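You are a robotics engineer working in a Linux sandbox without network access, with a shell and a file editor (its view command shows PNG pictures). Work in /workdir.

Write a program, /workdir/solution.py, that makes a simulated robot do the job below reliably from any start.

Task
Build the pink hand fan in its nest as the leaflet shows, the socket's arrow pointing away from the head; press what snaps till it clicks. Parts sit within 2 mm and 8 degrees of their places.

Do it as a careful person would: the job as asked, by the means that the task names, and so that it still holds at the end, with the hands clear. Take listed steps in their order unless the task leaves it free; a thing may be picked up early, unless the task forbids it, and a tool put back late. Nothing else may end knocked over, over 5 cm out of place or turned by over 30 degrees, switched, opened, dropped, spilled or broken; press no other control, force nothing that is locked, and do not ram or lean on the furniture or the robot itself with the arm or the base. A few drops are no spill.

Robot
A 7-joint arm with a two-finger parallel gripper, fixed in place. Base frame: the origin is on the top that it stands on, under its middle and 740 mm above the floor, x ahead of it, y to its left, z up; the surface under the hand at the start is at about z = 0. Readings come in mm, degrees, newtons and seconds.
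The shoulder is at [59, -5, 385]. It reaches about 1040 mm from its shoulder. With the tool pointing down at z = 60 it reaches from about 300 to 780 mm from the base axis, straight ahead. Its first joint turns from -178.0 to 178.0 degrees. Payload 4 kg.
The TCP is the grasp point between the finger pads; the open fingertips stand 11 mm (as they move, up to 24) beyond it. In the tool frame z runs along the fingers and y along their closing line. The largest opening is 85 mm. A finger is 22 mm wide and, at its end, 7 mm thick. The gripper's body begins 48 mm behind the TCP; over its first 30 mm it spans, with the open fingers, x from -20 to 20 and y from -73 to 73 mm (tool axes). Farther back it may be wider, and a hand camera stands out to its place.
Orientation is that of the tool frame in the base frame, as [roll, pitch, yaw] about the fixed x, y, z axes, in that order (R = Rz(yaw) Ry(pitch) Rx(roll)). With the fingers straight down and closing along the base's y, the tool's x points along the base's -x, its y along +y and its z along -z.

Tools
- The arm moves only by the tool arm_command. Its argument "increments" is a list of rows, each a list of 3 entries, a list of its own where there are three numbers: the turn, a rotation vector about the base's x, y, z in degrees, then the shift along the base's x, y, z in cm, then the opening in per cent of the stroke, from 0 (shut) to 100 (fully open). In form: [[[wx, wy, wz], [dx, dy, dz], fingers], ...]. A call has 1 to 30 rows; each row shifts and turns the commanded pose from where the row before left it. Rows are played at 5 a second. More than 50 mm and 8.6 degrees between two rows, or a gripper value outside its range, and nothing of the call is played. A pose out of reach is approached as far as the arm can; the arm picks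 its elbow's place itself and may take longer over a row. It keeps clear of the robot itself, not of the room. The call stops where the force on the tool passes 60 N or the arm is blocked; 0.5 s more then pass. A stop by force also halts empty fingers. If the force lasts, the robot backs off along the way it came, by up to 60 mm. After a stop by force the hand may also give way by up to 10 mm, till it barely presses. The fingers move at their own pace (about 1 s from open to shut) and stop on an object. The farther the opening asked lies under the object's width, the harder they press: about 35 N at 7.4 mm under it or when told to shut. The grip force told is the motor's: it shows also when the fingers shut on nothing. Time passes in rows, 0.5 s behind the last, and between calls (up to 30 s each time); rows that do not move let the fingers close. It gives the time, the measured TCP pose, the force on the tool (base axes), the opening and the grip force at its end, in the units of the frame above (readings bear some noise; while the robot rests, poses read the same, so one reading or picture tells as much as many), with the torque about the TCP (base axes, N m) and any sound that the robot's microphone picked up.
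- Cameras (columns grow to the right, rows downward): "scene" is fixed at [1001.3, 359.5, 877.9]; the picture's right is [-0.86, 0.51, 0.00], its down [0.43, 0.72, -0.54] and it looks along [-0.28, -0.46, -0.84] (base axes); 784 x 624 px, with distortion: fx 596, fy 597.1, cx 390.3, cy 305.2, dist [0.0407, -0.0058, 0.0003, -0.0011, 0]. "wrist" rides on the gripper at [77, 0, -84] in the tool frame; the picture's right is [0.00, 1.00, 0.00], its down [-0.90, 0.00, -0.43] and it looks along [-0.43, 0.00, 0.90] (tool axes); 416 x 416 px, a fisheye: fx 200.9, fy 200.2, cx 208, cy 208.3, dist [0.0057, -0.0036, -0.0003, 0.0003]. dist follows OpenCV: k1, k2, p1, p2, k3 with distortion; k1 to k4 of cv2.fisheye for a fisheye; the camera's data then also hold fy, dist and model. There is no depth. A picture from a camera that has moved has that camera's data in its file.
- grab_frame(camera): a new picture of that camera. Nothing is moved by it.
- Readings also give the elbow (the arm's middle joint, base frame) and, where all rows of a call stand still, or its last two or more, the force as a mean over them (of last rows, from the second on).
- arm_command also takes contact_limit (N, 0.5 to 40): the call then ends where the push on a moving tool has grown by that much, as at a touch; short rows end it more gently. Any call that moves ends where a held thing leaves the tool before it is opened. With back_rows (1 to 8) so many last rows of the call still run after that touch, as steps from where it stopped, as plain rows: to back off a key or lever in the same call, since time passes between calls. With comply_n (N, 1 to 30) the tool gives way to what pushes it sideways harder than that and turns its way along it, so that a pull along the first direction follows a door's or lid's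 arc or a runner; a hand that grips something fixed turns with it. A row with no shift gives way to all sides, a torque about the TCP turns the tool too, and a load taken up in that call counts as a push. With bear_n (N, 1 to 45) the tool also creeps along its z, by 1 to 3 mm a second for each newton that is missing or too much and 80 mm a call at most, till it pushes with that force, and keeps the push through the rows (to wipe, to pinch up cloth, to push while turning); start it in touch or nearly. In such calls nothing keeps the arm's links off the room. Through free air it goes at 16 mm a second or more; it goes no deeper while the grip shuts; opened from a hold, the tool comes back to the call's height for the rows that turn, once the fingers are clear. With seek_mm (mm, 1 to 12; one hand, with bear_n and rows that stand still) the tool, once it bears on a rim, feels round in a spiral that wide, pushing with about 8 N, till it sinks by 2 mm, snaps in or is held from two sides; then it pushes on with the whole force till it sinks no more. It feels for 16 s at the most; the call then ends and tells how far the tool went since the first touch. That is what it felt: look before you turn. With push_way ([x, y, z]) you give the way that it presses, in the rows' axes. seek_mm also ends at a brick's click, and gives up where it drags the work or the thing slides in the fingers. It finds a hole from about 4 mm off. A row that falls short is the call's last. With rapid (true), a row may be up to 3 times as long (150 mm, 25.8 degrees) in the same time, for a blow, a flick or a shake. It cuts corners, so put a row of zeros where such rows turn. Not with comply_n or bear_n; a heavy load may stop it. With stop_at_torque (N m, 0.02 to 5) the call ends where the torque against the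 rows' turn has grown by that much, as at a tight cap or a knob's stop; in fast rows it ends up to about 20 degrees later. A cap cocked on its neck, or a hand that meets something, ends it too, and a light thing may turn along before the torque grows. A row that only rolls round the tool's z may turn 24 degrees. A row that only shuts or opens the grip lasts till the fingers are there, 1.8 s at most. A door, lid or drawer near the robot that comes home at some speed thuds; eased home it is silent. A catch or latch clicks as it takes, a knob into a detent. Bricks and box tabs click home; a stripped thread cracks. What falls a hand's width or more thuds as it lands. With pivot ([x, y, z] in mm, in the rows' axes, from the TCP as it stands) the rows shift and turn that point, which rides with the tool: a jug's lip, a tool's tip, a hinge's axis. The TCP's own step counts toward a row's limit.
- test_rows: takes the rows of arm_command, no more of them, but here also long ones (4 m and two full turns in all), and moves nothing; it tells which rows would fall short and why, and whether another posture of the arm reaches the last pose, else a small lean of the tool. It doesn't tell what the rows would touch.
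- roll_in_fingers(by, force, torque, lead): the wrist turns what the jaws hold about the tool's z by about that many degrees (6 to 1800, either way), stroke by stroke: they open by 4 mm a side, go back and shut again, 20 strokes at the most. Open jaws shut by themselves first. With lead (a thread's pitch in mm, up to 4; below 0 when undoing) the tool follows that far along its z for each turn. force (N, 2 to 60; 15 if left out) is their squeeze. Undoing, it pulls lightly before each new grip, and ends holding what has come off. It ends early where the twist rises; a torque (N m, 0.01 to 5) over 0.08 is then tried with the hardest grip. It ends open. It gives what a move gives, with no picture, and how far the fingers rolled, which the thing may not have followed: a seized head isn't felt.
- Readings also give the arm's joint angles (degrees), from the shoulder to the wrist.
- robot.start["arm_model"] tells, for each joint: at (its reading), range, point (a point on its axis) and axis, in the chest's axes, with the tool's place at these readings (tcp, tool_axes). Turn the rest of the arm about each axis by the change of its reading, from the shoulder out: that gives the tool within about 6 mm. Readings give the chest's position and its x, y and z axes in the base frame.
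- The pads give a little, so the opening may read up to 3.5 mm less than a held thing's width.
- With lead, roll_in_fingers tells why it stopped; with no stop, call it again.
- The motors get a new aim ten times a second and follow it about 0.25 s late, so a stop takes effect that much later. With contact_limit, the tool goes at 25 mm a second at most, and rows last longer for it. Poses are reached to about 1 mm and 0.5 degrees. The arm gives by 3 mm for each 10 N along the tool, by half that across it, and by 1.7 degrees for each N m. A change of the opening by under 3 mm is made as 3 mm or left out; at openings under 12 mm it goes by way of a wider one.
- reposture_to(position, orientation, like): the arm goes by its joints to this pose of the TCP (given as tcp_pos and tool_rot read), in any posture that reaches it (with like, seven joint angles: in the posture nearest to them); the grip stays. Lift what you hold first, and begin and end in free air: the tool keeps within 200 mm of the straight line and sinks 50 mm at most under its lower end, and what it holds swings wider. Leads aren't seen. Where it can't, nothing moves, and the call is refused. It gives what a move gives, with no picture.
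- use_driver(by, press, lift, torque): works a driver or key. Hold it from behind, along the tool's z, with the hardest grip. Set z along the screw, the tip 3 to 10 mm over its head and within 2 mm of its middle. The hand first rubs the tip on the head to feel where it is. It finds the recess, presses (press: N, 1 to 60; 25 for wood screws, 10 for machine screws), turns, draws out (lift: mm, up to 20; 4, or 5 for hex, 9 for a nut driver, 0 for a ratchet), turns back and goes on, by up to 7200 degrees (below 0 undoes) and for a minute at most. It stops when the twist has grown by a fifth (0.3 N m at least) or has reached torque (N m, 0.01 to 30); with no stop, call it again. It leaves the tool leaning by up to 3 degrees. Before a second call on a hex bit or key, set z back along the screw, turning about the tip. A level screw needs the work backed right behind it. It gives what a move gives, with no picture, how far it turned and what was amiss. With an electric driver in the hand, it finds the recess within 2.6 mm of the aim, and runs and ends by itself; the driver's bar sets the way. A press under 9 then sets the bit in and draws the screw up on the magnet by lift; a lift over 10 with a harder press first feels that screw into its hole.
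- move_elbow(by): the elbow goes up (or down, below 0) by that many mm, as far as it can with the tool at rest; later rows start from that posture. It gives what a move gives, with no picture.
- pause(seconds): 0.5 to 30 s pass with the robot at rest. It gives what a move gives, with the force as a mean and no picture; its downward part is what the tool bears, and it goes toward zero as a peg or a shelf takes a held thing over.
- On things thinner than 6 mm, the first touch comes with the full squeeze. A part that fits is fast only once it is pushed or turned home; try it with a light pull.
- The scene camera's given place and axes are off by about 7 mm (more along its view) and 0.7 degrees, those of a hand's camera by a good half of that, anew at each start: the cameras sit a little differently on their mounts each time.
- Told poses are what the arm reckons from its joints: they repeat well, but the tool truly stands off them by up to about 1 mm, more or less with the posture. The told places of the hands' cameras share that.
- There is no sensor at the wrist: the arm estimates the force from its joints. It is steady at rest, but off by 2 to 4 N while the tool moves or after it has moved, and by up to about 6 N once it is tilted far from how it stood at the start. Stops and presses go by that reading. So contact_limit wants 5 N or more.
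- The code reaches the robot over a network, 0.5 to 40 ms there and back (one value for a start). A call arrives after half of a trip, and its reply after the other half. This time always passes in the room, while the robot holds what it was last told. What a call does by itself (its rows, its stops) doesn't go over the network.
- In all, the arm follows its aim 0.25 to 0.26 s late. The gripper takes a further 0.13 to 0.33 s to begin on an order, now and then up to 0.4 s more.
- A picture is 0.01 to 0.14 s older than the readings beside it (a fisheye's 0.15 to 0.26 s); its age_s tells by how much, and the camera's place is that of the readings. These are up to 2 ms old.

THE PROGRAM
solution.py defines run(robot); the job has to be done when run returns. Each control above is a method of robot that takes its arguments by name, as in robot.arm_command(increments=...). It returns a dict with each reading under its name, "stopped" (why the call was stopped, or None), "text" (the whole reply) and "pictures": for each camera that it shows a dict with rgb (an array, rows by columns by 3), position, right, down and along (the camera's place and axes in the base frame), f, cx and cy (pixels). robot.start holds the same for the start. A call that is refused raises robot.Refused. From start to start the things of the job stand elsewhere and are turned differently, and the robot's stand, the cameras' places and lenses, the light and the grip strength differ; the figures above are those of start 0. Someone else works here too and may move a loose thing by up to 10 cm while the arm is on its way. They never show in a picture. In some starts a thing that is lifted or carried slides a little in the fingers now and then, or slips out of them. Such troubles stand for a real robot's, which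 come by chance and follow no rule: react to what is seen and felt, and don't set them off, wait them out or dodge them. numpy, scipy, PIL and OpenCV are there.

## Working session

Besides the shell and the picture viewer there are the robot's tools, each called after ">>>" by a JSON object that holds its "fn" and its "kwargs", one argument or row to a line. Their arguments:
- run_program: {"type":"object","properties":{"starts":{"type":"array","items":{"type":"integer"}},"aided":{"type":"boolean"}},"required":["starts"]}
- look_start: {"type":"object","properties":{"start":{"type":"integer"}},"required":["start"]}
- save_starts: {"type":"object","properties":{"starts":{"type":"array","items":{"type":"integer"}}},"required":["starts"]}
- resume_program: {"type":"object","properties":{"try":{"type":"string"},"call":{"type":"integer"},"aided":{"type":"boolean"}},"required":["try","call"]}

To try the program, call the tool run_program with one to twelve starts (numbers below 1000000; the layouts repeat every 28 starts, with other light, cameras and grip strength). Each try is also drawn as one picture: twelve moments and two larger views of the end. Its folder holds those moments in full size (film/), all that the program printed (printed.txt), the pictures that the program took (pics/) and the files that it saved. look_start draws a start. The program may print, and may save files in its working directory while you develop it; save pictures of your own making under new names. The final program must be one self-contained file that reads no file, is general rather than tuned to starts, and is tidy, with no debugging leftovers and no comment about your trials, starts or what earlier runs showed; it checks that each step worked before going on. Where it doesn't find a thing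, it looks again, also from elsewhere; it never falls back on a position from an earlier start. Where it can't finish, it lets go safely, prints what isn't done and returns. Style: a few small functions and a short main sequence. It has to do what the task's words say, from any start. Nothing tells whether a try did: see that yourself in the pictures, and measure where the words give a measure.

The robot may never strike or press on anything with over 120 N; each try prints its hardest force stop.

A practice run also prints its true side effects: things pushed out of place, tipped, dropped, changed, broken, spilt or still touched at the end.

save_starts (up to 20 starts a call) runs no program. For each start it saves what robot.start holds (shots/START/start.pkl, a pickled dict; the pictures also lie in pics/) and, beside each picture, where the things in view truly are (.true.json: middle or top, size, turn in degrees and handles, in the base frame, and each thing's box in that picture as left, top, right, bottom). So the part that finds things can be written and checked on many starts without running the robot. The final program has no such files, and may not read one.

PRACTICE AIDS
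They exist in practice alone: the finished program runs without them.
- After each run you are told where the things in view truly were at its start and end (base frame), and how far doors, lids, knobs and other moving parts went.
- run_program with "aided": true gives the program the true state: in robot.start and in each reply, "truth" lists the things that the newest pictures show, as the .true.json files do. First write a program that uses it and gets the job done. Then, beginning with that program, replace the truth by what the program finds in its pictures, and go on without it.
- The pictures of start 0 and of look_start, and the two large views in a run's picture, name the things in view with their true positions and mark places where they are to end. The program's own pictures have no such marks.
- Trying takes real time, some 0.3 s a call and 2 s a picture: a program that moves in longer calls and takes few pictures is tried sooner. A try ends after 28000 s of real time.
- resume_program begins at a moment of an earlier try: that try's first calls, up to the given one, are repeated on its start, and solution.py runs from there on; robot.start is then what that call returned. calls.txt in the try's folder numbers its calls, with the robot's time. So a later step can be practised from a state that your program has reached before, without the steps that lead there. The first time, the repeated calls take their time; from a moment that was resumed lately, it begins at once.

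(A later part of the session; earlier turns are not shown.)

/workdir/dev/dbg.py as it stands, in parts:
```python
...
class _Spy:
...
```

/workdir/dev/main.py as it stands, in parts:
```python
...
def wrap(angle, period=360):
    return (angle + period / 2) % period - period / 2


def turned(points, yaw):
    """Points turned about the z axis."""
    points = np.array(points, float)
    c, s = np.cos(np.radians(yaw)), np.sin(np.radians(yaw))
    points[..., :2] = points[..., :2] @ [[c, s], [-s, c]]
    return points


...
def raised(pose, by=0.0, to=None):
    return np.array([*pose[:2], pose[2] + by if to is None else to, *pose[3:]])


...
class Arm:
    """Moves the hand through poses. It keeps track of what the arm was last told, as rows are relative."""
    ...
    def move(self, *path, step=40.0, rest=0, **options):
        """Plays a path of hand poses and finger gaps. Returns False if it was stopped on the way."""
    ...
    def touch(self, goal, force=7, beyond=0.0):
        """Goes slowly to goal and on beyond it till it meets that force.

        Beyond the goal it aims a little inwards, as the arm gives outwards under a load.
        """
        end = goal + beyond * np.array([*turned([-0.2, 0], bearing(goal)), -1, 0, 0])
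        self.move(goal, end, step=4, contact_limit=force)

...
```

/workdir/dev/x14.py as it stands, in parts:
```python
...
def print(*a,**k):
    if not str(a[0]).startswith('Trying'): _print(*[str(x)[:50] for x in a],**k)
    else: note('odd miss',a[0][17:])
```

```bash
cd /workdir; sed -n '/fit front ring/,$p' runs/065_start167/log.txt | cut -c1-160 | head -40; echo; grep -A22 'fit head housing' runs/065_start159/log.txt | cut -c1-160 | head -40; echo;  grep -A22 'fit head housing' runs/065_start166/log.txt | cut -c1-160 | head -30
```

```text
 234 fit front ring 0.86 [558.0 224.1 4.00 113.2]
 237 grasp front ring [0.39 -0.22 0.04] 56.40 [1.30 0.90 3.10]
 238 STOP stopped in row 6: the held thing left the tool; the commanded pose is now the measured one
 238 carried front ring stopped in row 6: the held thing left the tool; the commanded pose is now the measured one 43.20
 242 odd nest front ring 41
 244 fit front ring 0.87 [564.6 230.6 4.00 113.2]
 247 grasp front ring [-0.16 0.28 -0.26] 56.70 [0.00 -0.20 1.50]
 249 carried front ring None 56.40
 250 touch front ring [-0.15 -0.27 3.40]
 251 odd sought front ring [1.35 3.33 3.70]
 251 odd put back front ring
 253 carried front ring None 56.40
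 260 odd nest front ring 47
 262 fit front ring 0.86 [563.1 230.4 4.00 113.2]
 262 odd strays front ring [563.1 230.4 4.00 113.2 59.09 60.01] [563.1 230.4 4.00 113.2 59.00 59.00]
 264 free place [70.10 121.9 0.00] 73.91 59.84
 267 grasp front ring [-0.14 0.76 -0.73] 59.70 [0.30 0.80 1.70]
 269 carried front ring None 59.70
 274 fit front ring 0.78 [493.5 -42.17 0.00 270.0]
 277 grasp front ring [0.83 -0.33 -0.36] 56.40 [-0.50 -0.80 1.20]
 279 carried front ring None 56.40
 280 touch front ring [3.13 -4.47 16.40]
 281 odd sought front ring [2.23 -5.47 10.90]
 281 odd put back front ring
 283 carried front ring None 56.40
 291 odd nest front ring 20
 293 fit front ring 0.73 [494.7 -43.76 0.00 270.0]
 293 odd strays front ring [495.0 -43.67 0.00 270.0 57.01 57.01] [494.7 -43.76 0.00 270.0 59.00 59.00]
 297 grasp front ring [-0.16 -0.08 0.47] 59.70 [0.20 1.00 0.30]
 299 carried front ring None 59.70
 305 fit front ring 0.25 [494.1 -66.80 0.00 270.0]
 305 odd strays front ring [494.0 -67.43 0.00 270.0 60.01 60.01]
 307 fit front ring 0.47 [493.6 -68.50 0.00 270.0]
 307 odd strays front ring [494.5 -68.93 0.00 270.0 57.01 59.00]
 311 grasp front ring [0.13 0.59 0.58] 59.70 [-0.70 0.10 0.40]
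 313 carried front ring None 59.70
 319 fit front ring 0.74 [492.3 -66.15 0.00 270.0]
 321 fit front ring 0.70 [492.4 -66.01 0.00 270.0]
 324 grasp front ring [0.30 -0.59 0.54] 56.70 [-0.30 0.70 4.00]
 326 carried front ring None 56.70

 131 fit head housing 0.86 [715.5 284.3 4.00 118.0]
 134 grasp head housing [0.14 -0.36 -0.37] 55.90 [0.10 0.60 1.30]
 136 carried head housing None 55.60
 137 touch head housing [-0.03 -0.97 7.00]
 138 odd sought head housing [-1.53 -2.37 6.90]
 138 odd put back head housing
 140 carried head housing None 55.60
 147 odd nest head housing 32
 149 fit head housing 0.84 [713.4 283.8 4.00 122.9]
 152 grasp head housing [0.44 0.09 0.53] 55.90 [0.10 0.80 1.40]
 154 carried head housing None 55.60
 155 touch head housing [0.57 -0.80 6.40]
 156 STOP stopped in row 3: it sank and bears again, or is held from two sides; the commanded pose is now the measured one
 156 odd sought head housing [6.07 0.40 0.70]
 156 odd put back head housing
 158 carried head housing None 55.10
 165 odd nest head housing 17
 167 fit head housing 0.86 [712.0 283.4 4.00 131.8]
 170 grasp head housing [0.07 -0.55 0.73] 55.90 [-0.30 -0.20 2.70]
 172 carried head housing None 55.90
 173 touch head housing [-0.13 -0.24 0.10]
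 178 pressed head housing -0.09
 181 check head housing [0.05 -0.58 0.00 0.00] 0.97
 187 fit motor 0.95 [688.4 365.8 4.00 131.8]
 189 free place [0.13 -86.00 0.00] 38.00 29.30
 192 grasp motor [-0.17 0.59 0.24] 16.10 [-1.40 -0.80 1.00]
 194 carried motor None 16.10
 199 fit motor 0.94 [749.8 -14.05 0.00 131.8]
 202 grasp motor [-0.18 -0.25 0.12] 15.60 [0.00 0.10 1.40]
 204 carried motor None 15.60
 205 touch motor [-0.01 -0.05 0.40]
 210 pressed motor -0.22
 217 fit impeller 0.85 [637.1 324.0 4.00 131.8]
 220 grasp impeller [0.52 -1.11 -0.41] 13.50 [-0.70 -0.40 1.10]
 222 carried impeller None 13.50
 223 touch impeller [0.50 -0.05 1.30]
 224 HEARD : snap
 224 push impeller [0.71 -0.75 0.20] True
 232 fit front grille 0.84 [610.9 203.4 4.00 131.8]
 235 grasp front grille [0.11 0.57 -0.35] 24.70 [0.30 0.60 3.10]

 142 fit head housing 0.88 [755.8 161.1 4.00 100.7]
 145 grasp head housing [-0.17 0.41 0.43] 56.10 [0.00 -0.10 0.10]
 147 carried head housing None 56.10
 148 touch head housing [0.28 -0.25 6.50]
 149 odd sought head housing [3.28 2.05 0.40]
 154 pressed head housing -5.39
 155 odd take out head housing -5.39
 157 free place [54.06 106.0 0.00] 58.00 45.60
 160 grasp head housing [0.66 0.08 0.62] 54.80 [-0.40 1.30 3.40]
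 162 carried head housing None 54.80
 169 odd nest head housing 29
 171 fit head housing 0.82 [557.8 -58.31 0.00 88.84]
 174 grasp head housing [-0.33 0.51 0.33] 56.10 [-0.10 0.10 0.60]
 176 carried head housing None 56.10
 177 touch head housing [0.18 -0.40 0.00]
 182 pressed head housing -0.19
 185 check head housing [-0.08 -0.73 0.00 0.00] 0.97
 191 fit motor 0.94 [755.1 247.4 4.00 88.84]
 193 free place [34.05 85.98 0.00] 38.00 28.65
 196 grasp motor [0.86 0.35 0.58] 0.00 [0.20 1.00 -0.10]
 196 odd grasp motor [0.86 0.35 0.58] 0.00
 201 odd nest motor 11
 203 fit motor 0.00 [720.1 231.4 0.00 0.00]
 205 fit motor 0.00 [720.0 231.5 0.00 0.00]
 211 candidate motor 0.92 [703.9 169.3 4.00 0.00]
 211 candidate motor 0.41 [665.9 -74.02 0.00 0.00]
 213 fit motor 0.93 [703.7 168.8 4.00 88.84]
 216 grasp motor [-0.09 -0.72 -0.08] 16.10 [-0.20 -0.50 0.50]
 218 carried motor None 16.10
 219 touch motor [-0.52 -0.03 -0.40]
```

```bash
cd /workdir; cat > dev/x16.py <<'EOF'

def run(robot):
    r=_ROBOT[0]=_Spy(robot); arm=Arm(r); arm.gap=0
    nest=np.array(_NEST)
    def truth():
        t=arm.reading.get('truth') or []; t=t['things'] if isinstance(t,dict) else t; T={x['name']:x for x in t}
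        return ' '.join(str((np.round(turned(np.array(T[n]['centre'])-nest[:3],-nest[3]),0).astype(int).tolist(),T[n]['tilt'],round(wrap(T[n]['yaw']-nest[3])))) for n in _SHOW if n in T)
    base=arm.pose.copy(); base[4]=0; z0=base[2]
    for off in _OFFS:
        goal=base+[*turned(off[:2],nest[3]),0,off[2],0]
        arm.move(raised(arm.pose,to=z0+2),raised(goal,to=z0+2),step=4,rest=2); t0=truth()
        arm.touch(raised(goal,to=z0-_DOWN),beyond=8)
        print(off,np.round(turned(arm.tcp-base[:3],-nest[3]),1),round(wrap(arm.reading['tool_rot'][2]-base[3]),1),t0,'->',truth())
EOF
grep -h calibrated runs/065_start{159,166,167}/log.txt
(cat dev/main.py dev/dbg.py dev/x16.py; echo "_NEST=[665.0,-13,0,90]; _DOWN=7; _SHOW=['head housing']; _OFFS=[(0,0.7,y) for y in (0,1,-1,2,-2,3,-3,4,-4,5,-5)]") > solution.py
```

```text
  13 calibrated [664.0 -12.87 0.00 89.92] [-0.14 0.03 -0.06 -2.38 1.51 -1.25] 0.98
  13 calibrated [664.5 -113.3 0.00 90.03] [-0.04 -0.20 0.05 -0.54 0.66 -4.78] 0.99
  13 calibrated [615.0 -113.4 0.00 90.05] [-0.23 0.21 0.29 1.00 4.14 -9.88] 0.97
```

>>> {"fn": "resume_program", "kwargs": {
  "try": "065_start159",
  "call": 136,
  "aided": true
}}

```text
start 159: the program ran to its end; ended at 292 s after 22 calls; force stops 0; side effects: hf barrel is still touched; picture: runs/066_start159/film.png
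truly, at the start (base frame, mm): ribbed handle shell middle [702.0, -218.0, 11.0], turned 89.0 degrees; charging socket block middle [699.0, -328.0, 14.0], turned 89.0 degrees; fan battery cell middle [547.0, 69.0, 9.0], turned 100.0 degrees; switch board middle [635.0, -171.0, 10.0], turned 89.0 degrees; head housing middle [720.0, 276.0, 31.0], turned 118.0 degrees; small motor middle [689.0, 366.0, 19.0], turned 118.0 degrees; front grille middle [612.0, 203.0, 8.0], turned 118.0 degrees; cell clip middle [633.0, -241.0, 11.0], turned 89.0 degrees; button cap middle [631.0, -311.0, 10.0], turned 89.0 degrees; loose impeller middle [638.0, 324.0, 12.0], turned 118.0 degrees; display cap middle [668.0, 236.0, 8.0], turned 118.0 degrees; front ring middle [567.0, 282.0, 9.0], turned 118.0 degrees; handle cover middle [568.0, -240.0, 13.0], turned 89.0 degrees; hand fan leaflet middle [367.0, -92.0, 133.0], turned 95.0 degrees; handle parts tray middle [636.0, -241.0, 7.0], turned 89.0 degrees
truly, at the end (base frame, mm): ribbed handle shell middle [665.0, -13.0, 32.0], turned 90.0 degrees; charging socket block middle [664.0, -66.0, 37.0], turned 90.0 degrees; fan battery cell middle [664.0, -27.0, 36.0], turned 90.0 degrees; switch board middle [665.0, 21.0, 40.0], turned 90.0 degrees; head housing middle [663.0, 73.0, 56.0], turned 98.0 degrees; small motor middle [689.0, 366.0, 19.0], turned 118.0 degrees; front grille middle [612.0, 203.0, 8.0], turned 118.0 degrees; cell clip middle [665.0, -27.0, 40.0], turned 90.0 degrees; button cap middle [665.0, 21.0, 47.0], turned 90.0 degrees; loose impeller middle [638.0, 324.0, 12.0], turned 118.0 degrees; display cap middle [668.0, 236.0, 8.0], turned 118.0 degrees; front ring middle [567.0, 282.0, 9.0], turned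 118.0 degrees; handle cover middle [568.0, -240.0, 13.0], turned 89.0 degrees; head parts tray middle [648.0, 274.0, 7.0], turned 118.0 degrees; hand fan leaflet middle [367.0, -92.0, 133.0], turned 95.0 degrees; handle parts tray middle [636.0, -241.0, 7.0], turned 89.0 degrees
(0, 0.7, 0) [ -0.3   2.6 -15.4] 0.0 ([87, 0, 75], 1, 5) -> ([86, 2, 57], 1, 5)
(0, 0.7, 1) [ -0.2   2.3 -15.8] 1.0 ([86, 0, 74], 1, 6) -> ([86, 2, 57], 1, 6)
(0, 0.7, -1) [ -0.    2.2 -15.4] -0.7 ([87, 1, 74], 0, 4) -> ([87, 2, 57], 0, 4)
(0, 0.7, 2) [ -0.3   2.  -15.2] 2.1 ([86, 0, 74], 1, 7) -> ([86, 2, 57], 1, 7)
(0, 0.7, -2) [ -0.7   2.2 -15.4] -1.9 ([87, 0, 75], 0, 3) -> ([86, 2, 57], 0, 3)
(0, 0.7, 3) [ -1.1   2.2 -15.1] 2.8 ([87, 0, 74], 0, 7) -> ([86, 1, 57], 0, 7)
(0, 0.7, -3) [  0.1   2.3 -16.3] -3.0 ([87, 1, 74], 0, 2) -> ([87, 3, 56], 0, 2)
(0, 0.7, 4) [ -0.9   1.9 -15.6] 4.2 ([86, 0, 74], 0, 9) -> ([86, 1, 57], 0, 9)
(0, 0.7, -4) [ -0.2   1.7 -15.6] -3.7 ([86, 0, 74], 1, 1) -> ([86, 2, 57], 0, 1)
(0, 0.7, 5) [ -0.9   2.4 -15.4] 4.8 ([87, -1, 74], 1, 18) -> ([86, 1, 57], 1, 18)
(0, 0.7, -5) [ -0.4   2.  -16. ] -5.1 ([87, 0, 74], 1, 8) -> ([86, 2, 56], 1, 8)
```

```bash
cd /workdir && ls && ls dev | head -80 && wc -l dev/main.py
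```

```text
dev
pics
runs
shots
solution.py
start0
v
base.py
c1.py
c10.py
c11.py
c12.py
c13.py
c2.py
c3.py
c4.py
c5.py
c6.py
c7.py
c8.py
c9.py
dbg.py
ds.py
e1.py
e10.py
e11.py
e12.py
e13.py
e14.py
e15.py
e16.py
e17.py
e18.py
e19.py
e2.py
e20.py
e21.py
e22.py
e23.py
e24.py
e25.py
e26.py
e27.py
e28.py
e29.py
e3.py
e30.py
e31.py
e32.py
e33.py
e34.py
e4.py
e5.py
e6.py
e7.py
e8.py
e9.py
ed.py
exp.py
fin.py
final.py
fit.py
fits.pkl
gal.py
held.py
hid.py
leaf.py
leaf2.py
main.py
main_v6.py
main_v7a.py
main_v7b.py
main_v7c.py
main_v7d.py
main_v7e.py
main_v7f.py
main_v7g_eased.py
main_v8a.py
main_v9.py
mont.py
o.png
o1.png
off.py
pd.py
percept.py
scan.py
sheet.py
1188 dev/main.py
```

```bash
cd /workdir && sed -n 1,420p dev/main.py
```

```text
"""Builds the hand fan in its nest, in the order of the leaflet.

Lengths are in mm, angles in degrees. A part's own frame has its origin under its middle, x towards
the fan's head and z up; the nest's frame is that of the seated handle shell, at table height.
A pose of a thing is [x, y, z, yaw]. A pose of the hand is [x, y, z, yaw, lean], taken at the TCP:
yaw is the side on which the camera rides, and a positive lean lowers the camera.
"""
from dataclasses import dataclass, replace
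from functools import partial
from itertools import product

import cv2
import numpy as np
from scipy.optimize import least_squares
from scipy.spatial.transform import Rotation as Rot

SHOULDER = np.array([60.0, 0.0, 385.0])
WRIST_TO_TCP = 309.5
WRIST_RANGE = (252.0, 724.0)   # distances from shoulder to wrist at which the arm works well
STROKE = 85.0
CAMERA_AHEAD = 77.0            # from the TCP along the tool's x
TRAY_FLOOR, TRAY_RIM = 4.0, 14.0
HIGH_Z = 370.0                 # TCP height at which the hand passes over the leaflet
LOOK_Z = 90.0                  # TCP height at which open fingertips clear the whole fan
LOOSE_TOP = 38.0               # height of the nest's cradle and of the loose parts, but for the housing
HEAD_X = 96.5                  # from the middle of the shell to the axis of the head


class Failed(Exception):
    """A step did not work."""


class Missed(Failed):
    """A try did not work, but another may."""


class Lost(Missed):
    """The part has left the hand."""


# ---------------------------------------------------------------- shapes and parts

def disc(r, x=0.0):
    a = np.linspace(0, 2 * np.pi, 48, endpoint=False)
    return np.stack([x + r * np.cos(a), r * np.sin(a)], 1)


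def box(length, width, x=0.0, y=0.0, r=0.0):
    a = np.radians(np.linspace(0, 90, 7) + 90 * np.arange(4)[:, None])
    corners = np.array([[1, 1], [-1, 1], [-1, -1], [1, -1]]) * [length / 2 - r, width / 2 - r]
    return (corners[:, None] + r * np.stack([np.cos(a), np.sin(a)], -1)).reshape(-1, 2) + [x, y]


def edge(shape, top, foot=None, hole=False, where=None):
    """Points on a wall's outline as rows of x, y, normal x, normal y, top z and foot z."""
    ring = np.vstack([shape, shape[:1]])
    run = np.r_[0, np.cumsum(np.linalg.norm(np.diff(ring, axis=0), axis=1))]
    n = int(np.clip(run[-1] / 1.5, 32, 160))

    def at(s):
        return np.stack([np.interp(s, run, c) for c in ring.T], 1)

    s = (np.arange(n) + 0.5) * run[-1] / n
    along = at(s + 0.6) - at(s - 0.6)
    size = np.linalg.norm(along, axis=1)
    normal = along[:, ::-1] / size[:, None] * ([-1, 1] if hole else [1, -1])
    rows = np.column_stack([at(s), normal, np.full(n, top), np.full(n, top if foot is None else foot)])
    return rows[(size > 1.17) & (True if where is None else where(*at(s).T))]


def roller_edge(length, r):
    """The outline of a cylinder that lies along x."""
    rows = edge(box(length, 2 * r), r)
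    rows[:, 4:] += np.sqrt(np.maximum(r * r - rows[:, 1:2] ** 2, 0))
    return rows


@dataclass(eq=False)
class Part:
    name: str
    patches: list           # how it looks from above: (outline, height, colours), the first being its body
    edges: list             # outlines for the fine fit
    width: float = 0.0      # between the fingers
    grip: float = 0.0       # height of the fingertips when it is held for fitting
    low: float = 0.0        # the lowest that the fingertips may go beside it
    seat: tuple = ()        # x and z of its origin in the nest
    height: float = 0.0
    period: int = 0         # it looks the same after this turn; 0 if it is round
    marks: tuple = ()       # bright points that show which way it faces
    around: str = 'tray navy table'
    snaps: bool = False
    firm: bool = False      # it sits firmly enough in the fingers to be pushed home with them
    slide: float = 0.0      # the way that it sinks by itself, where the fingers can't follow
    room: float = 12.0      # how much wider than it the fingers come down on it
    spare: float = 4.0      # how far the fingers may open at its seat
    lean: int = 0           # the most that the hand may lean while fitting it
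    turns: tuple = (0,)     # the yaws of the hand against the part with which it may be fitted
    askew: int = 15         # the most that the fingers may stand askew when they only fetch it
    ledge: bool = False     # the fingertips are set down on it, at the height of the grip
    feel: tuple = ()        # the gap and the height at which the fingertips rest on it, unless shut on its top
    setback: float = 0.0    # how far behind it the hand stands to look at it
    fallen: bool = False    # this is no more than the rough outline of a part that lies anyhow
    host: 'Part' = None     # the part in which it is seated, unless that is the nest

    @property
    def faces(self):
        """Whether it matters which way it is turned."""
        return bool(self.period or self.marks)

    @property
    def flat(self):
        return self.height < radius(self)

    @property
    def size(self):
        return max(2 * radius(self), self.height)

    @property
    def thickness(self):
        return min(self.width, self.height)

    @property
    def long(self):
        return radius(self) > 31

    @property
    def colour(self):
        return self.patches[0][2].split()[0]


HANDLE = box(120, 40, r=6)
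ROUND = dict(turns=range(-90, 91, 5), askew=90, setback=CAMERA_AHEAD)
NEST = Part('nest', [(box(220, 90, 31.5), 12, 'grey'), (box(130, 54), 12, 'black')],
            [edge(box(220.3, 90.6, 31.5), 8, where=lambda x, y: x > -55),
             edge(disc(28.6, HEAD_X), 19.5, 8, hole=True),
             edge(box(200, 53.6), 25, 8, where=lambda x, y: abs(x) < 33)], period=360)
SHELL = Part('handle shell', [(HANDLE, 13, 'pink')],
             [edge(HANDLE, 13, where=lambda x, y: abs(y) > 10)],
             width=40, grip=3, low=1.5, feel=(31, 13), seat=(0, 25), height=13, period=360, lean=20, spare=10,
             marks=[(x, s * y, 12) for x, y in ((-36, 14.5), (9, 16.5)) for s in (-1, 1)])
BLOCK = Part('socket block', [(box(8, 20), 19, 'navy'), (box(6, 9), 19, None)],
             [edge(box(8, 20), 19, 1.5), edge(np.array([[2.9, -4.3], [2.9, 4.3], [-3.6, 0]]), 19)],
             width=20, grip=13.5, low=3, host=SHELL, seat=(-53.3, 26.5), height=19, period=360,
             around='tray table', marks=[(2.3, -2.5, 19), (2.3, 2.5, 19)])
CELL = Part('battery cell', [(box(65, 18), 9, 'teal')], [roller_edge(65, 9)],
            width=17.7, grip=4.5, low=4, host=SHELL, seat=(-13.5, 26.3), height=18, period=180, slide=7.8, setback=45,
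            around='tray navy table black')
CLIP = Part('cell clip', [(box(14, 24), 15, 'black')], [edge(box(14, 24), 14.5, 12)],
            width=24, grip=8.5, low=3, host=SHELL, seat=(-13.6, 32.5), height=15, period=180, snaps=True, firm=True)
BOARD = Part('switch board', [(box(23, 31), 1.6, 'green table brass'), (box(13, 13), 8, 'grey brass')],
             [edge(box(23, 31), 1.2, -0.5), edge(box(12, 12), 6.8)],
             width=12, grip=3.6, low=3, host=SHELL, seat=(34.2, 34.3), height=11, period=180, feel=(16, 4.2))
BUTTON = Part('button cap', [(disc(6), 9.5, 'pink')], [edge(disc(5.5), 9.5, -0.5)],
              width=11.7, grip=4, low=2, host=SHELL, seat=(34.2, 41.5), height=11, snaps=True, firm=True,
              turns=range(-90, 91, 5), askew=90)
HOUSING = Part('head housing', [(disc(27.9), 54, 'pink'), (disc(17), 54, None)],
               [edge(disc(24), 50, hole=True), edge(disc(10.6), 28),
                edge(box(40, 15.2, -30), 37.5, where=lambda x, y: abs(x + 37) < 3)],
               width=55, grip=41, low=39.5, feel=(46, 54), seat=(HEAD_X, 8), height=54, lean=12, spare=10,
               turns=(-90, 90), askew=90, setback=CAMERA_AHEAD,
               marks=[(x, y, 37.5) for x in (-44, -41, -38) for y in np.arange(-8, 8.5)])
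MOTOR = Part('motor', [(disc(7.7), 22, 'grey pink'), (disc(3), 22, None)], [edge(disc(7.5), 22)],
             width=15.8, grip=14.5, low=8, host=HOUSING, seat=(HEAD_X, 25.7), height=29, slide=5.3, spare=1.7,
             **ROUND)
IMPELLER = Part('impeller', [(disc(21), 9, 'grey black'), (disc(9), 9, 'grey')], [edge(disc(6.1), 17)],
                width=13.5, grip=8.5, low=9.5, ledge=True, host=HOUSING, seat=(HEAD_X, 40), height=17,
                snaps=True, firm=True, **ROUND)
GRILLE = Part('front grille', [(disc(26), 4, 'pink grey'), (disc(22), 4, 'tray navy table grey black'),
                               (disc(15), 4, None), (disc(12.4), 8, 'pink')],
              [edge(disc(23), 4, hole=True), edge(disc(12.4), 8)],
              width=24.2, grip=4, low=4.5, ledge=True, feel=(16, 8), host=HOUSING, seat=(HEAD_X, 58), height=8,
              spare=7, **ROUND)
CAP = Part('display cap', [(disc(12), 7, 'black grey')], [edge(disc(12), 7, 4)],
           width=23.8, grip=3.5, low=2, host=GRILLE, seat=(HEAD_X, 61), height=8, snaps=True, spare=7, **ROUND)
RING = Part('front ring', [(disc(29.5), 9, 'grey'), (disc(23), 9, 'tray navy table black')], [edge(disc(28.1), 10)],
            width=56.8, grip=6.5, low=6.5, feel=(46, 10), host=HOUSING, seat=(HEAD_X, 58.5), height=10,
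            snaps=True, spare=10, **ROUND)
COVER = Part('handle cover', [(HANDLE, 16, 'pink')],
             [edge(box(116, 38.7, 1, r=6), 16, where=lambda x, y: x < 50), edge(disc(6.5, 34.2), 16, hole=True)],
             width=40, grip=8, low=6.5, host=SHELL, seat=(0, 33), height=18, period=360, lean=12,
             snaps=True, firm=True, spare=10, marks=[(-34.2, 0, 18)])
STEPS = [SHELL, BLOCK, CELL, CLIP, BOARD, BUTTON, HOUSING, MOTOR, IMPELLER, GRILLE, CAP, RING, COVER]

TABLE = np.array([60.0, 85.0, 77.0])
PINKNESS = np.array([1.0, -0.85, 0.0])
COLOURS = {
    'table': [TABLE, (40, 60, 55), (80, 108, 98)],
    'tray': [(48, 114, 182), (75, 135, 205), (105, 155, 220), (28, 85, 140)],
    'pink': [(245, 190, 192), (200, 150, 153), (120, 85, 87), (128, 100, 118), (60, 38, 41), (225, 205, 208)],
    'navy': [(42, 72, 128), (20, 43, 90), (62, 90, 150)],
    'teal': [(45, 160, 152), (25, 125, 118)],
    'green': [(55, 110, 65), (34, 78, 47)],
    'black': [(64, 66, 69), (36, 37, 39)],
    'grey': [(145, 149, 157), (102, 109, 123), (122, 128, 126), (215, 220, 222)],
    'brass': [(215, 180, 70), (150, 130, 80)],
}


def wrap(angle, period=360):
    return (angle + period / 2) % period - period / 2


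def turned(points, yaw):
    """Points turned about the z axis."""
    points = np.array(points, float)
    c, s = np.cos(np.radians(yaw)), np.sin(np.radians(yaw))
    points[..., :2] = points[..., :2] @ [[c, s], [-s, c]]
    return points


def placed(points, pose):
    return turned(points, pose[3]) + pose[:3]


def apart(a, b):
    """The distance as seen from above."""
    return np.linalg.norm(np.asarray(a)[..., :2] - np.asarray(b)[..., :2], axis=-1)


def after(part):
    return STEPS[STEPS.index(part) + 1:]


def radius(part):
    return np.linalg.norm(part.patches[0][0], axis=1).max()


def hand_rotation(yaw, lean):
    return Rot.from_euler('xyz', [180, lean, yaw], degrees=True)


def tip_length(gap):
    """How far the fingertips stand beyond the TCP."""
    return np.interp(gap, [12.5, 26, 42.2, 53, 64.4, 75, 85], [23.8, 23.6, 21.9, 20.1, 17.5, 14.5, 10.8])


# ---------------------------------------------------------------- seeing

def colour_features(rgb):
    r, g, b = np.log(np.moveaxis(np.asarray(rgb, np.float32), -1, 0) + 12)
    return np.stack([r - g, 1.3 * (b - g), 0.45 * g], -1)


PALETTE = colour_features([c for shades in COLOURS.values() for c in shades])
PALETTE_NAMES = np.array([name for name, shades in COLOURS.items() for _ in shades])


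def white_balance(rgb):
    """Gains that bring the green table top to its known colour."""
    pixels = cv2.blur(rgb, (3, 3)).reshape(-1, 3).astype(float)
    r, g, b = pixels.T
    return TABLE / np.median(pixels[(g > 1.15 * r) & (g < 2 * r) & (g > 0.98 * b) & (g < 1.5 * b) & (g > 25)], 0)


class View:
    """A picture, the camera that took it and, for the wrist camera, the hand that is in its way."""

    def __init__(self, picture, reading=None, mount=np.zeros(6), gains=None):
        self.picture, self.reading = picture, reading
        self.gains = white_balance(picture['rgb']) if gains is None else gains
        self.rgb = (picture['rgb'] * self.gains).astype(np.float32)
        self.given = Rot.from_matrix(np.array([picture[k] for k in ('right', 'down', 'along')], float).T)
        self.remount(mount)

    def remount(self, mount):
        """Corrects the camera's place by a turn and a shift in its own axes."""
        self.origin = self.picture['position'] + self.given.apply(mount[3:])
        self.axes = (self.given * Rot.from_rotvec(mount[:3], degrees=True)).as_matrix()

    def project(self, points):
        x, y, z = np.moveaxis((points - self.origin) @ self.axes, -1, 0)
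        p, k = self.picture, self.picture['dist']
        if p['model'] == 'fisheye':
            r = np.hypot(x, y) + 1e-9
            t = np.arctan2(r, z)
            scale = t * np.polyval([*k[3::-1], 1], t * t) / r
        else:
            z = np.maximum(z, 0.7 * np.hypot(x, y))
            scale = np.polyval([k[1], k[0], 1], (x * x + y * y) / z ** 2) / z
        return np.stack([p['cx'] + p['f'] * x * scale, p['cy'] + p['fy'] * y * scale], -1)

    def shows(self, points):
        """Which points are in the picture and not behind the fingers."""
        h, w = self.rgb.shape[:2]
        off = self.project(points) - [w / 2, h / 2]
        if self.reading is None:
            return np.all(abs(off) < [w / 2 - 2, h / 2 - 2], -1)
        seen = np.linalg.norm(off, axis=-1) < w / 2 - 4
        tool = Rot.from_euler('xyz', self.reading['tool_rot'], degrees=True).as_matrix()
        eye, ray = (self.origin - self.reading['tcp_pos']) @ tool, (points - self.origin) @ tool
        gap = self.reading['finger_gap']
        for face in (11, -11):
            share = (face - eye[0]) / np.minimum(ray[..., 0], -1e-6)
            _, y, z = np.moveaxis(eye + np.minimum(share, 1)[..., None] * ray, -1, 0)
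            seen &= (share > 1) | (z > tip_length(gap) + 3) | ((abs(y) < gap / 2 - 2) & (z > -30))
        return seen

    def sample(self, pixels):
        pixels = pixels.astype(np.float32)
        return cv2.remap(self.rgb, pixels[..., 0], pixels[..., 1], cv2.INTER_CUBIC).clip(0)

    def colours(self, points):
        """The names of the colours at a grid of points."""
        rgb = self.sample(self.project(points))
        nearest = np.argmax(colour_features(rgb) @ PALETTE.T - 0.5 * (PALETTE ** 2).sum(1), -1)
        names = np.where((rgb / self.gains).min(-1) > 200, 'glare', PALETTE_NAMES[nearest])
        return np.where(self.shows(points), names, '')


def coloured(names, colours):
    """Which of the named colours are among those wanted. Glare may be either of the pale ones."""
    return np.isin(names, colours.split() + ['glare'] * ('pink' in colours or 'grey' in colours))


def grid(centre, z, half, step):
    a = np.arange(-int(half / step), int(half / step) + 1) * step
    return np.stack(np.broadcast_arrays(centre[0] + a, centre[1] + a[:, None], z), -1)


def stencil(part, yaw, slant, half, step):
    """Masks of a part from above, each with the colours that belong there.

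    What lies 1 mm under the top of its body is seen shifted by slant.
    """
    top = part.patches[0][1]

    def fill(shape, heights, grow):
        points = np.vstack([turned(shape, yaw) + (top - z) * slant for z in heights])
        mask = np.zeros((2 * half + 1,) * 2, np.uint8)
        cv2.fillConvexPoly(mask, cv2.convexHull(np.int32((points / step + half) * 16)), 1, shift=4)
        kernel = cv2.getStructuringElement(cv2.MORPH_ELLIPSE, (2 * abs(grow) + 1,) * 2)
        return (cv2.dilate if grow > 0 else cv2.erode)(mask, kernel) > 0

    body = part.patches[0][0]
    masks = [(fill(body, (0, top), 4) & ~fill(body, (0, top), 1), part.around)]
    for shape, z, colours in part.patches:
        masks = [(mask & ~fill(shape, [z], 0), names) for mask, names in masks] + [(fill(shape, [z], -1), colours)]
    return [(np.float32(mask / max(mask.sum(), 1)), colours) for mask, colours in masks if colours]


def match(view, part, centre, spread, step=1.0):
    """The likeliest pose of an upright part within spread of centre, and its score from 0 to 1."""
    top = part.patches[0][1]
    slant = (view.origin[:2] - centre[:2]) / view.origin[2]
    half = int((radius(part) + top * np.linalg.norm(slant)) / step) + 6
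    points = grid(centre, TRAY_FLOOR + top, spread + half * step, step)
    names = view.colours(points)
    maps = {colours: np.float32(coloured(names, colours)) for _, colours in stencil(part, 0, slant, half, step)}
    best = 0.0, None
    for yaw in range(0, max(part.period, 1), 6 if half * step > 45 else 10):
        score = cv2.blur(np.prod([cv2.matchTemplate(maps[colours], mask, cv2.TM_CCORR)
                                  for mask, colours in stencil(part, yaw, slant, half, step)], 0), (3, 3))
        i, j = np.unravel_index(score.argmax(), score.shape)
        if score[i, j] > best[0]:
            best = score[i, j], np.array([*points[i + half, j + half, :2], 0, yaw])
    return best


def floor_height(view, part, pose):
    """The height of what a part lies on: a tray, the cell's dark rest or the table."""
    rim = edge(*part.patches[0][:2])
    names = view.colours(placed(np.column_stack([rim[:, :2] + 5 * rim[:, 2:4], rim[:, 4]]), pose)[None])
    if coloured(names, 'tray navy').mean() > 0.4:
        return TRAY_FLOOR
    return 3.0 if part is CELL and (names == 'black').mean() > 0.2 else 0.0


def edge_points(view, rows, pose):
    """The outline as this view sees it: a wall that faces the camera ends at its foot."""
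    points = placed(rows[:, [0, 1, 4]], pose)
    normals = turned(rows[:, 2:4], pose[3])
    facing = ((view.origin - points)[:, :2] * normals).sum(1) > 0
    points[facing, 2] = pose[2] + rows[facing, 5]
    return points, np.column_stack([normals, 0 * facing])


def measure_edge(view, rows, pose, reach):
    """Finds an outline within reach pixels: its points in the part's frame, the pixels and their normals."""
    points, normals = edge_points(view, rows, pose)
    seen = view.shows(points) & view.shows(points + 2 * normals)
    if seen.sum() < 3:
        return np.zeros((0, 3)), np.zeros((0, 2)), np.zeros((0, 2))
    points, normals = points[seen], normals[seen]
    pixels = view.project(points)
    along = view.project(points + 0.1 * turned(normals, 90)) - pixels
    along /= np.linalg.norm(along, axis=1, keepdims=True)
    across = turned(along, 90)
    offsets = np.arange(-reach - 1.5, reach + 1.6, 0.25)
    lines = pixels[:, None] + offsets[:, None] * across[:, None]
    profiles = sum(view.sample(lines + k * along[:, None]) ** 1.5 for k in (-1, 0, 1))
    contrast = np.median(profiles[:, offsets < -1].mean(1) - profiles[:, offsets > 1].mean(1), 0)
    slope = (profiles[:, :-6] - profiles[:, 6:]) @ contrast
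    offsets = offsets[3:-3]
    i = np.argmax((slope * np.exp(-0.5 * (offsets / (reach + 1)) ** 2))[:, 1:-1], 1) + 1
    before, peak, after = (slope[np.arange(len(i)), i + k] for k in (-1, 0, 1))
    shift = offsets[i] + 0.25 * np.clip(0.5 * (before - after) / np.minimum(before - 2 * peak + after, -1e-6), -2, 2)
    good = (peak > 0.2 * np.median(abs(peak))) & (abs(shift) < reach + 0.3)
    own = turned(points - pose[:3], -pose[3])
    return own[good], (pixels + shift[:, None] * across)[good], across[good]


def refine(views, part, pose, free=(0, 1, 3), mount=None, reaches=(5, 3, 2, 1.5)):
    """Fits a part's edges in the views, and the camera's mount too if one is given.

    Returns the pose, the mount and the share of the edges that was found where it belongs.
    """
    pose, free = np.array(pose, float), list(free)
    extra = 0 if mount is None else 6

    def unpack(d):
        moved = pose.copy()
        moved[free] += d[:len(free)]
        if extra:
            for view in views:
                view.remount(mount + d[-6:])
        return moved

    def misfit(d):
        moved = unpack(d)
        return np.concatenate([((view.project(placed(own, moved)) - pixels) * across).sum(1) - d[len(free)]
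```

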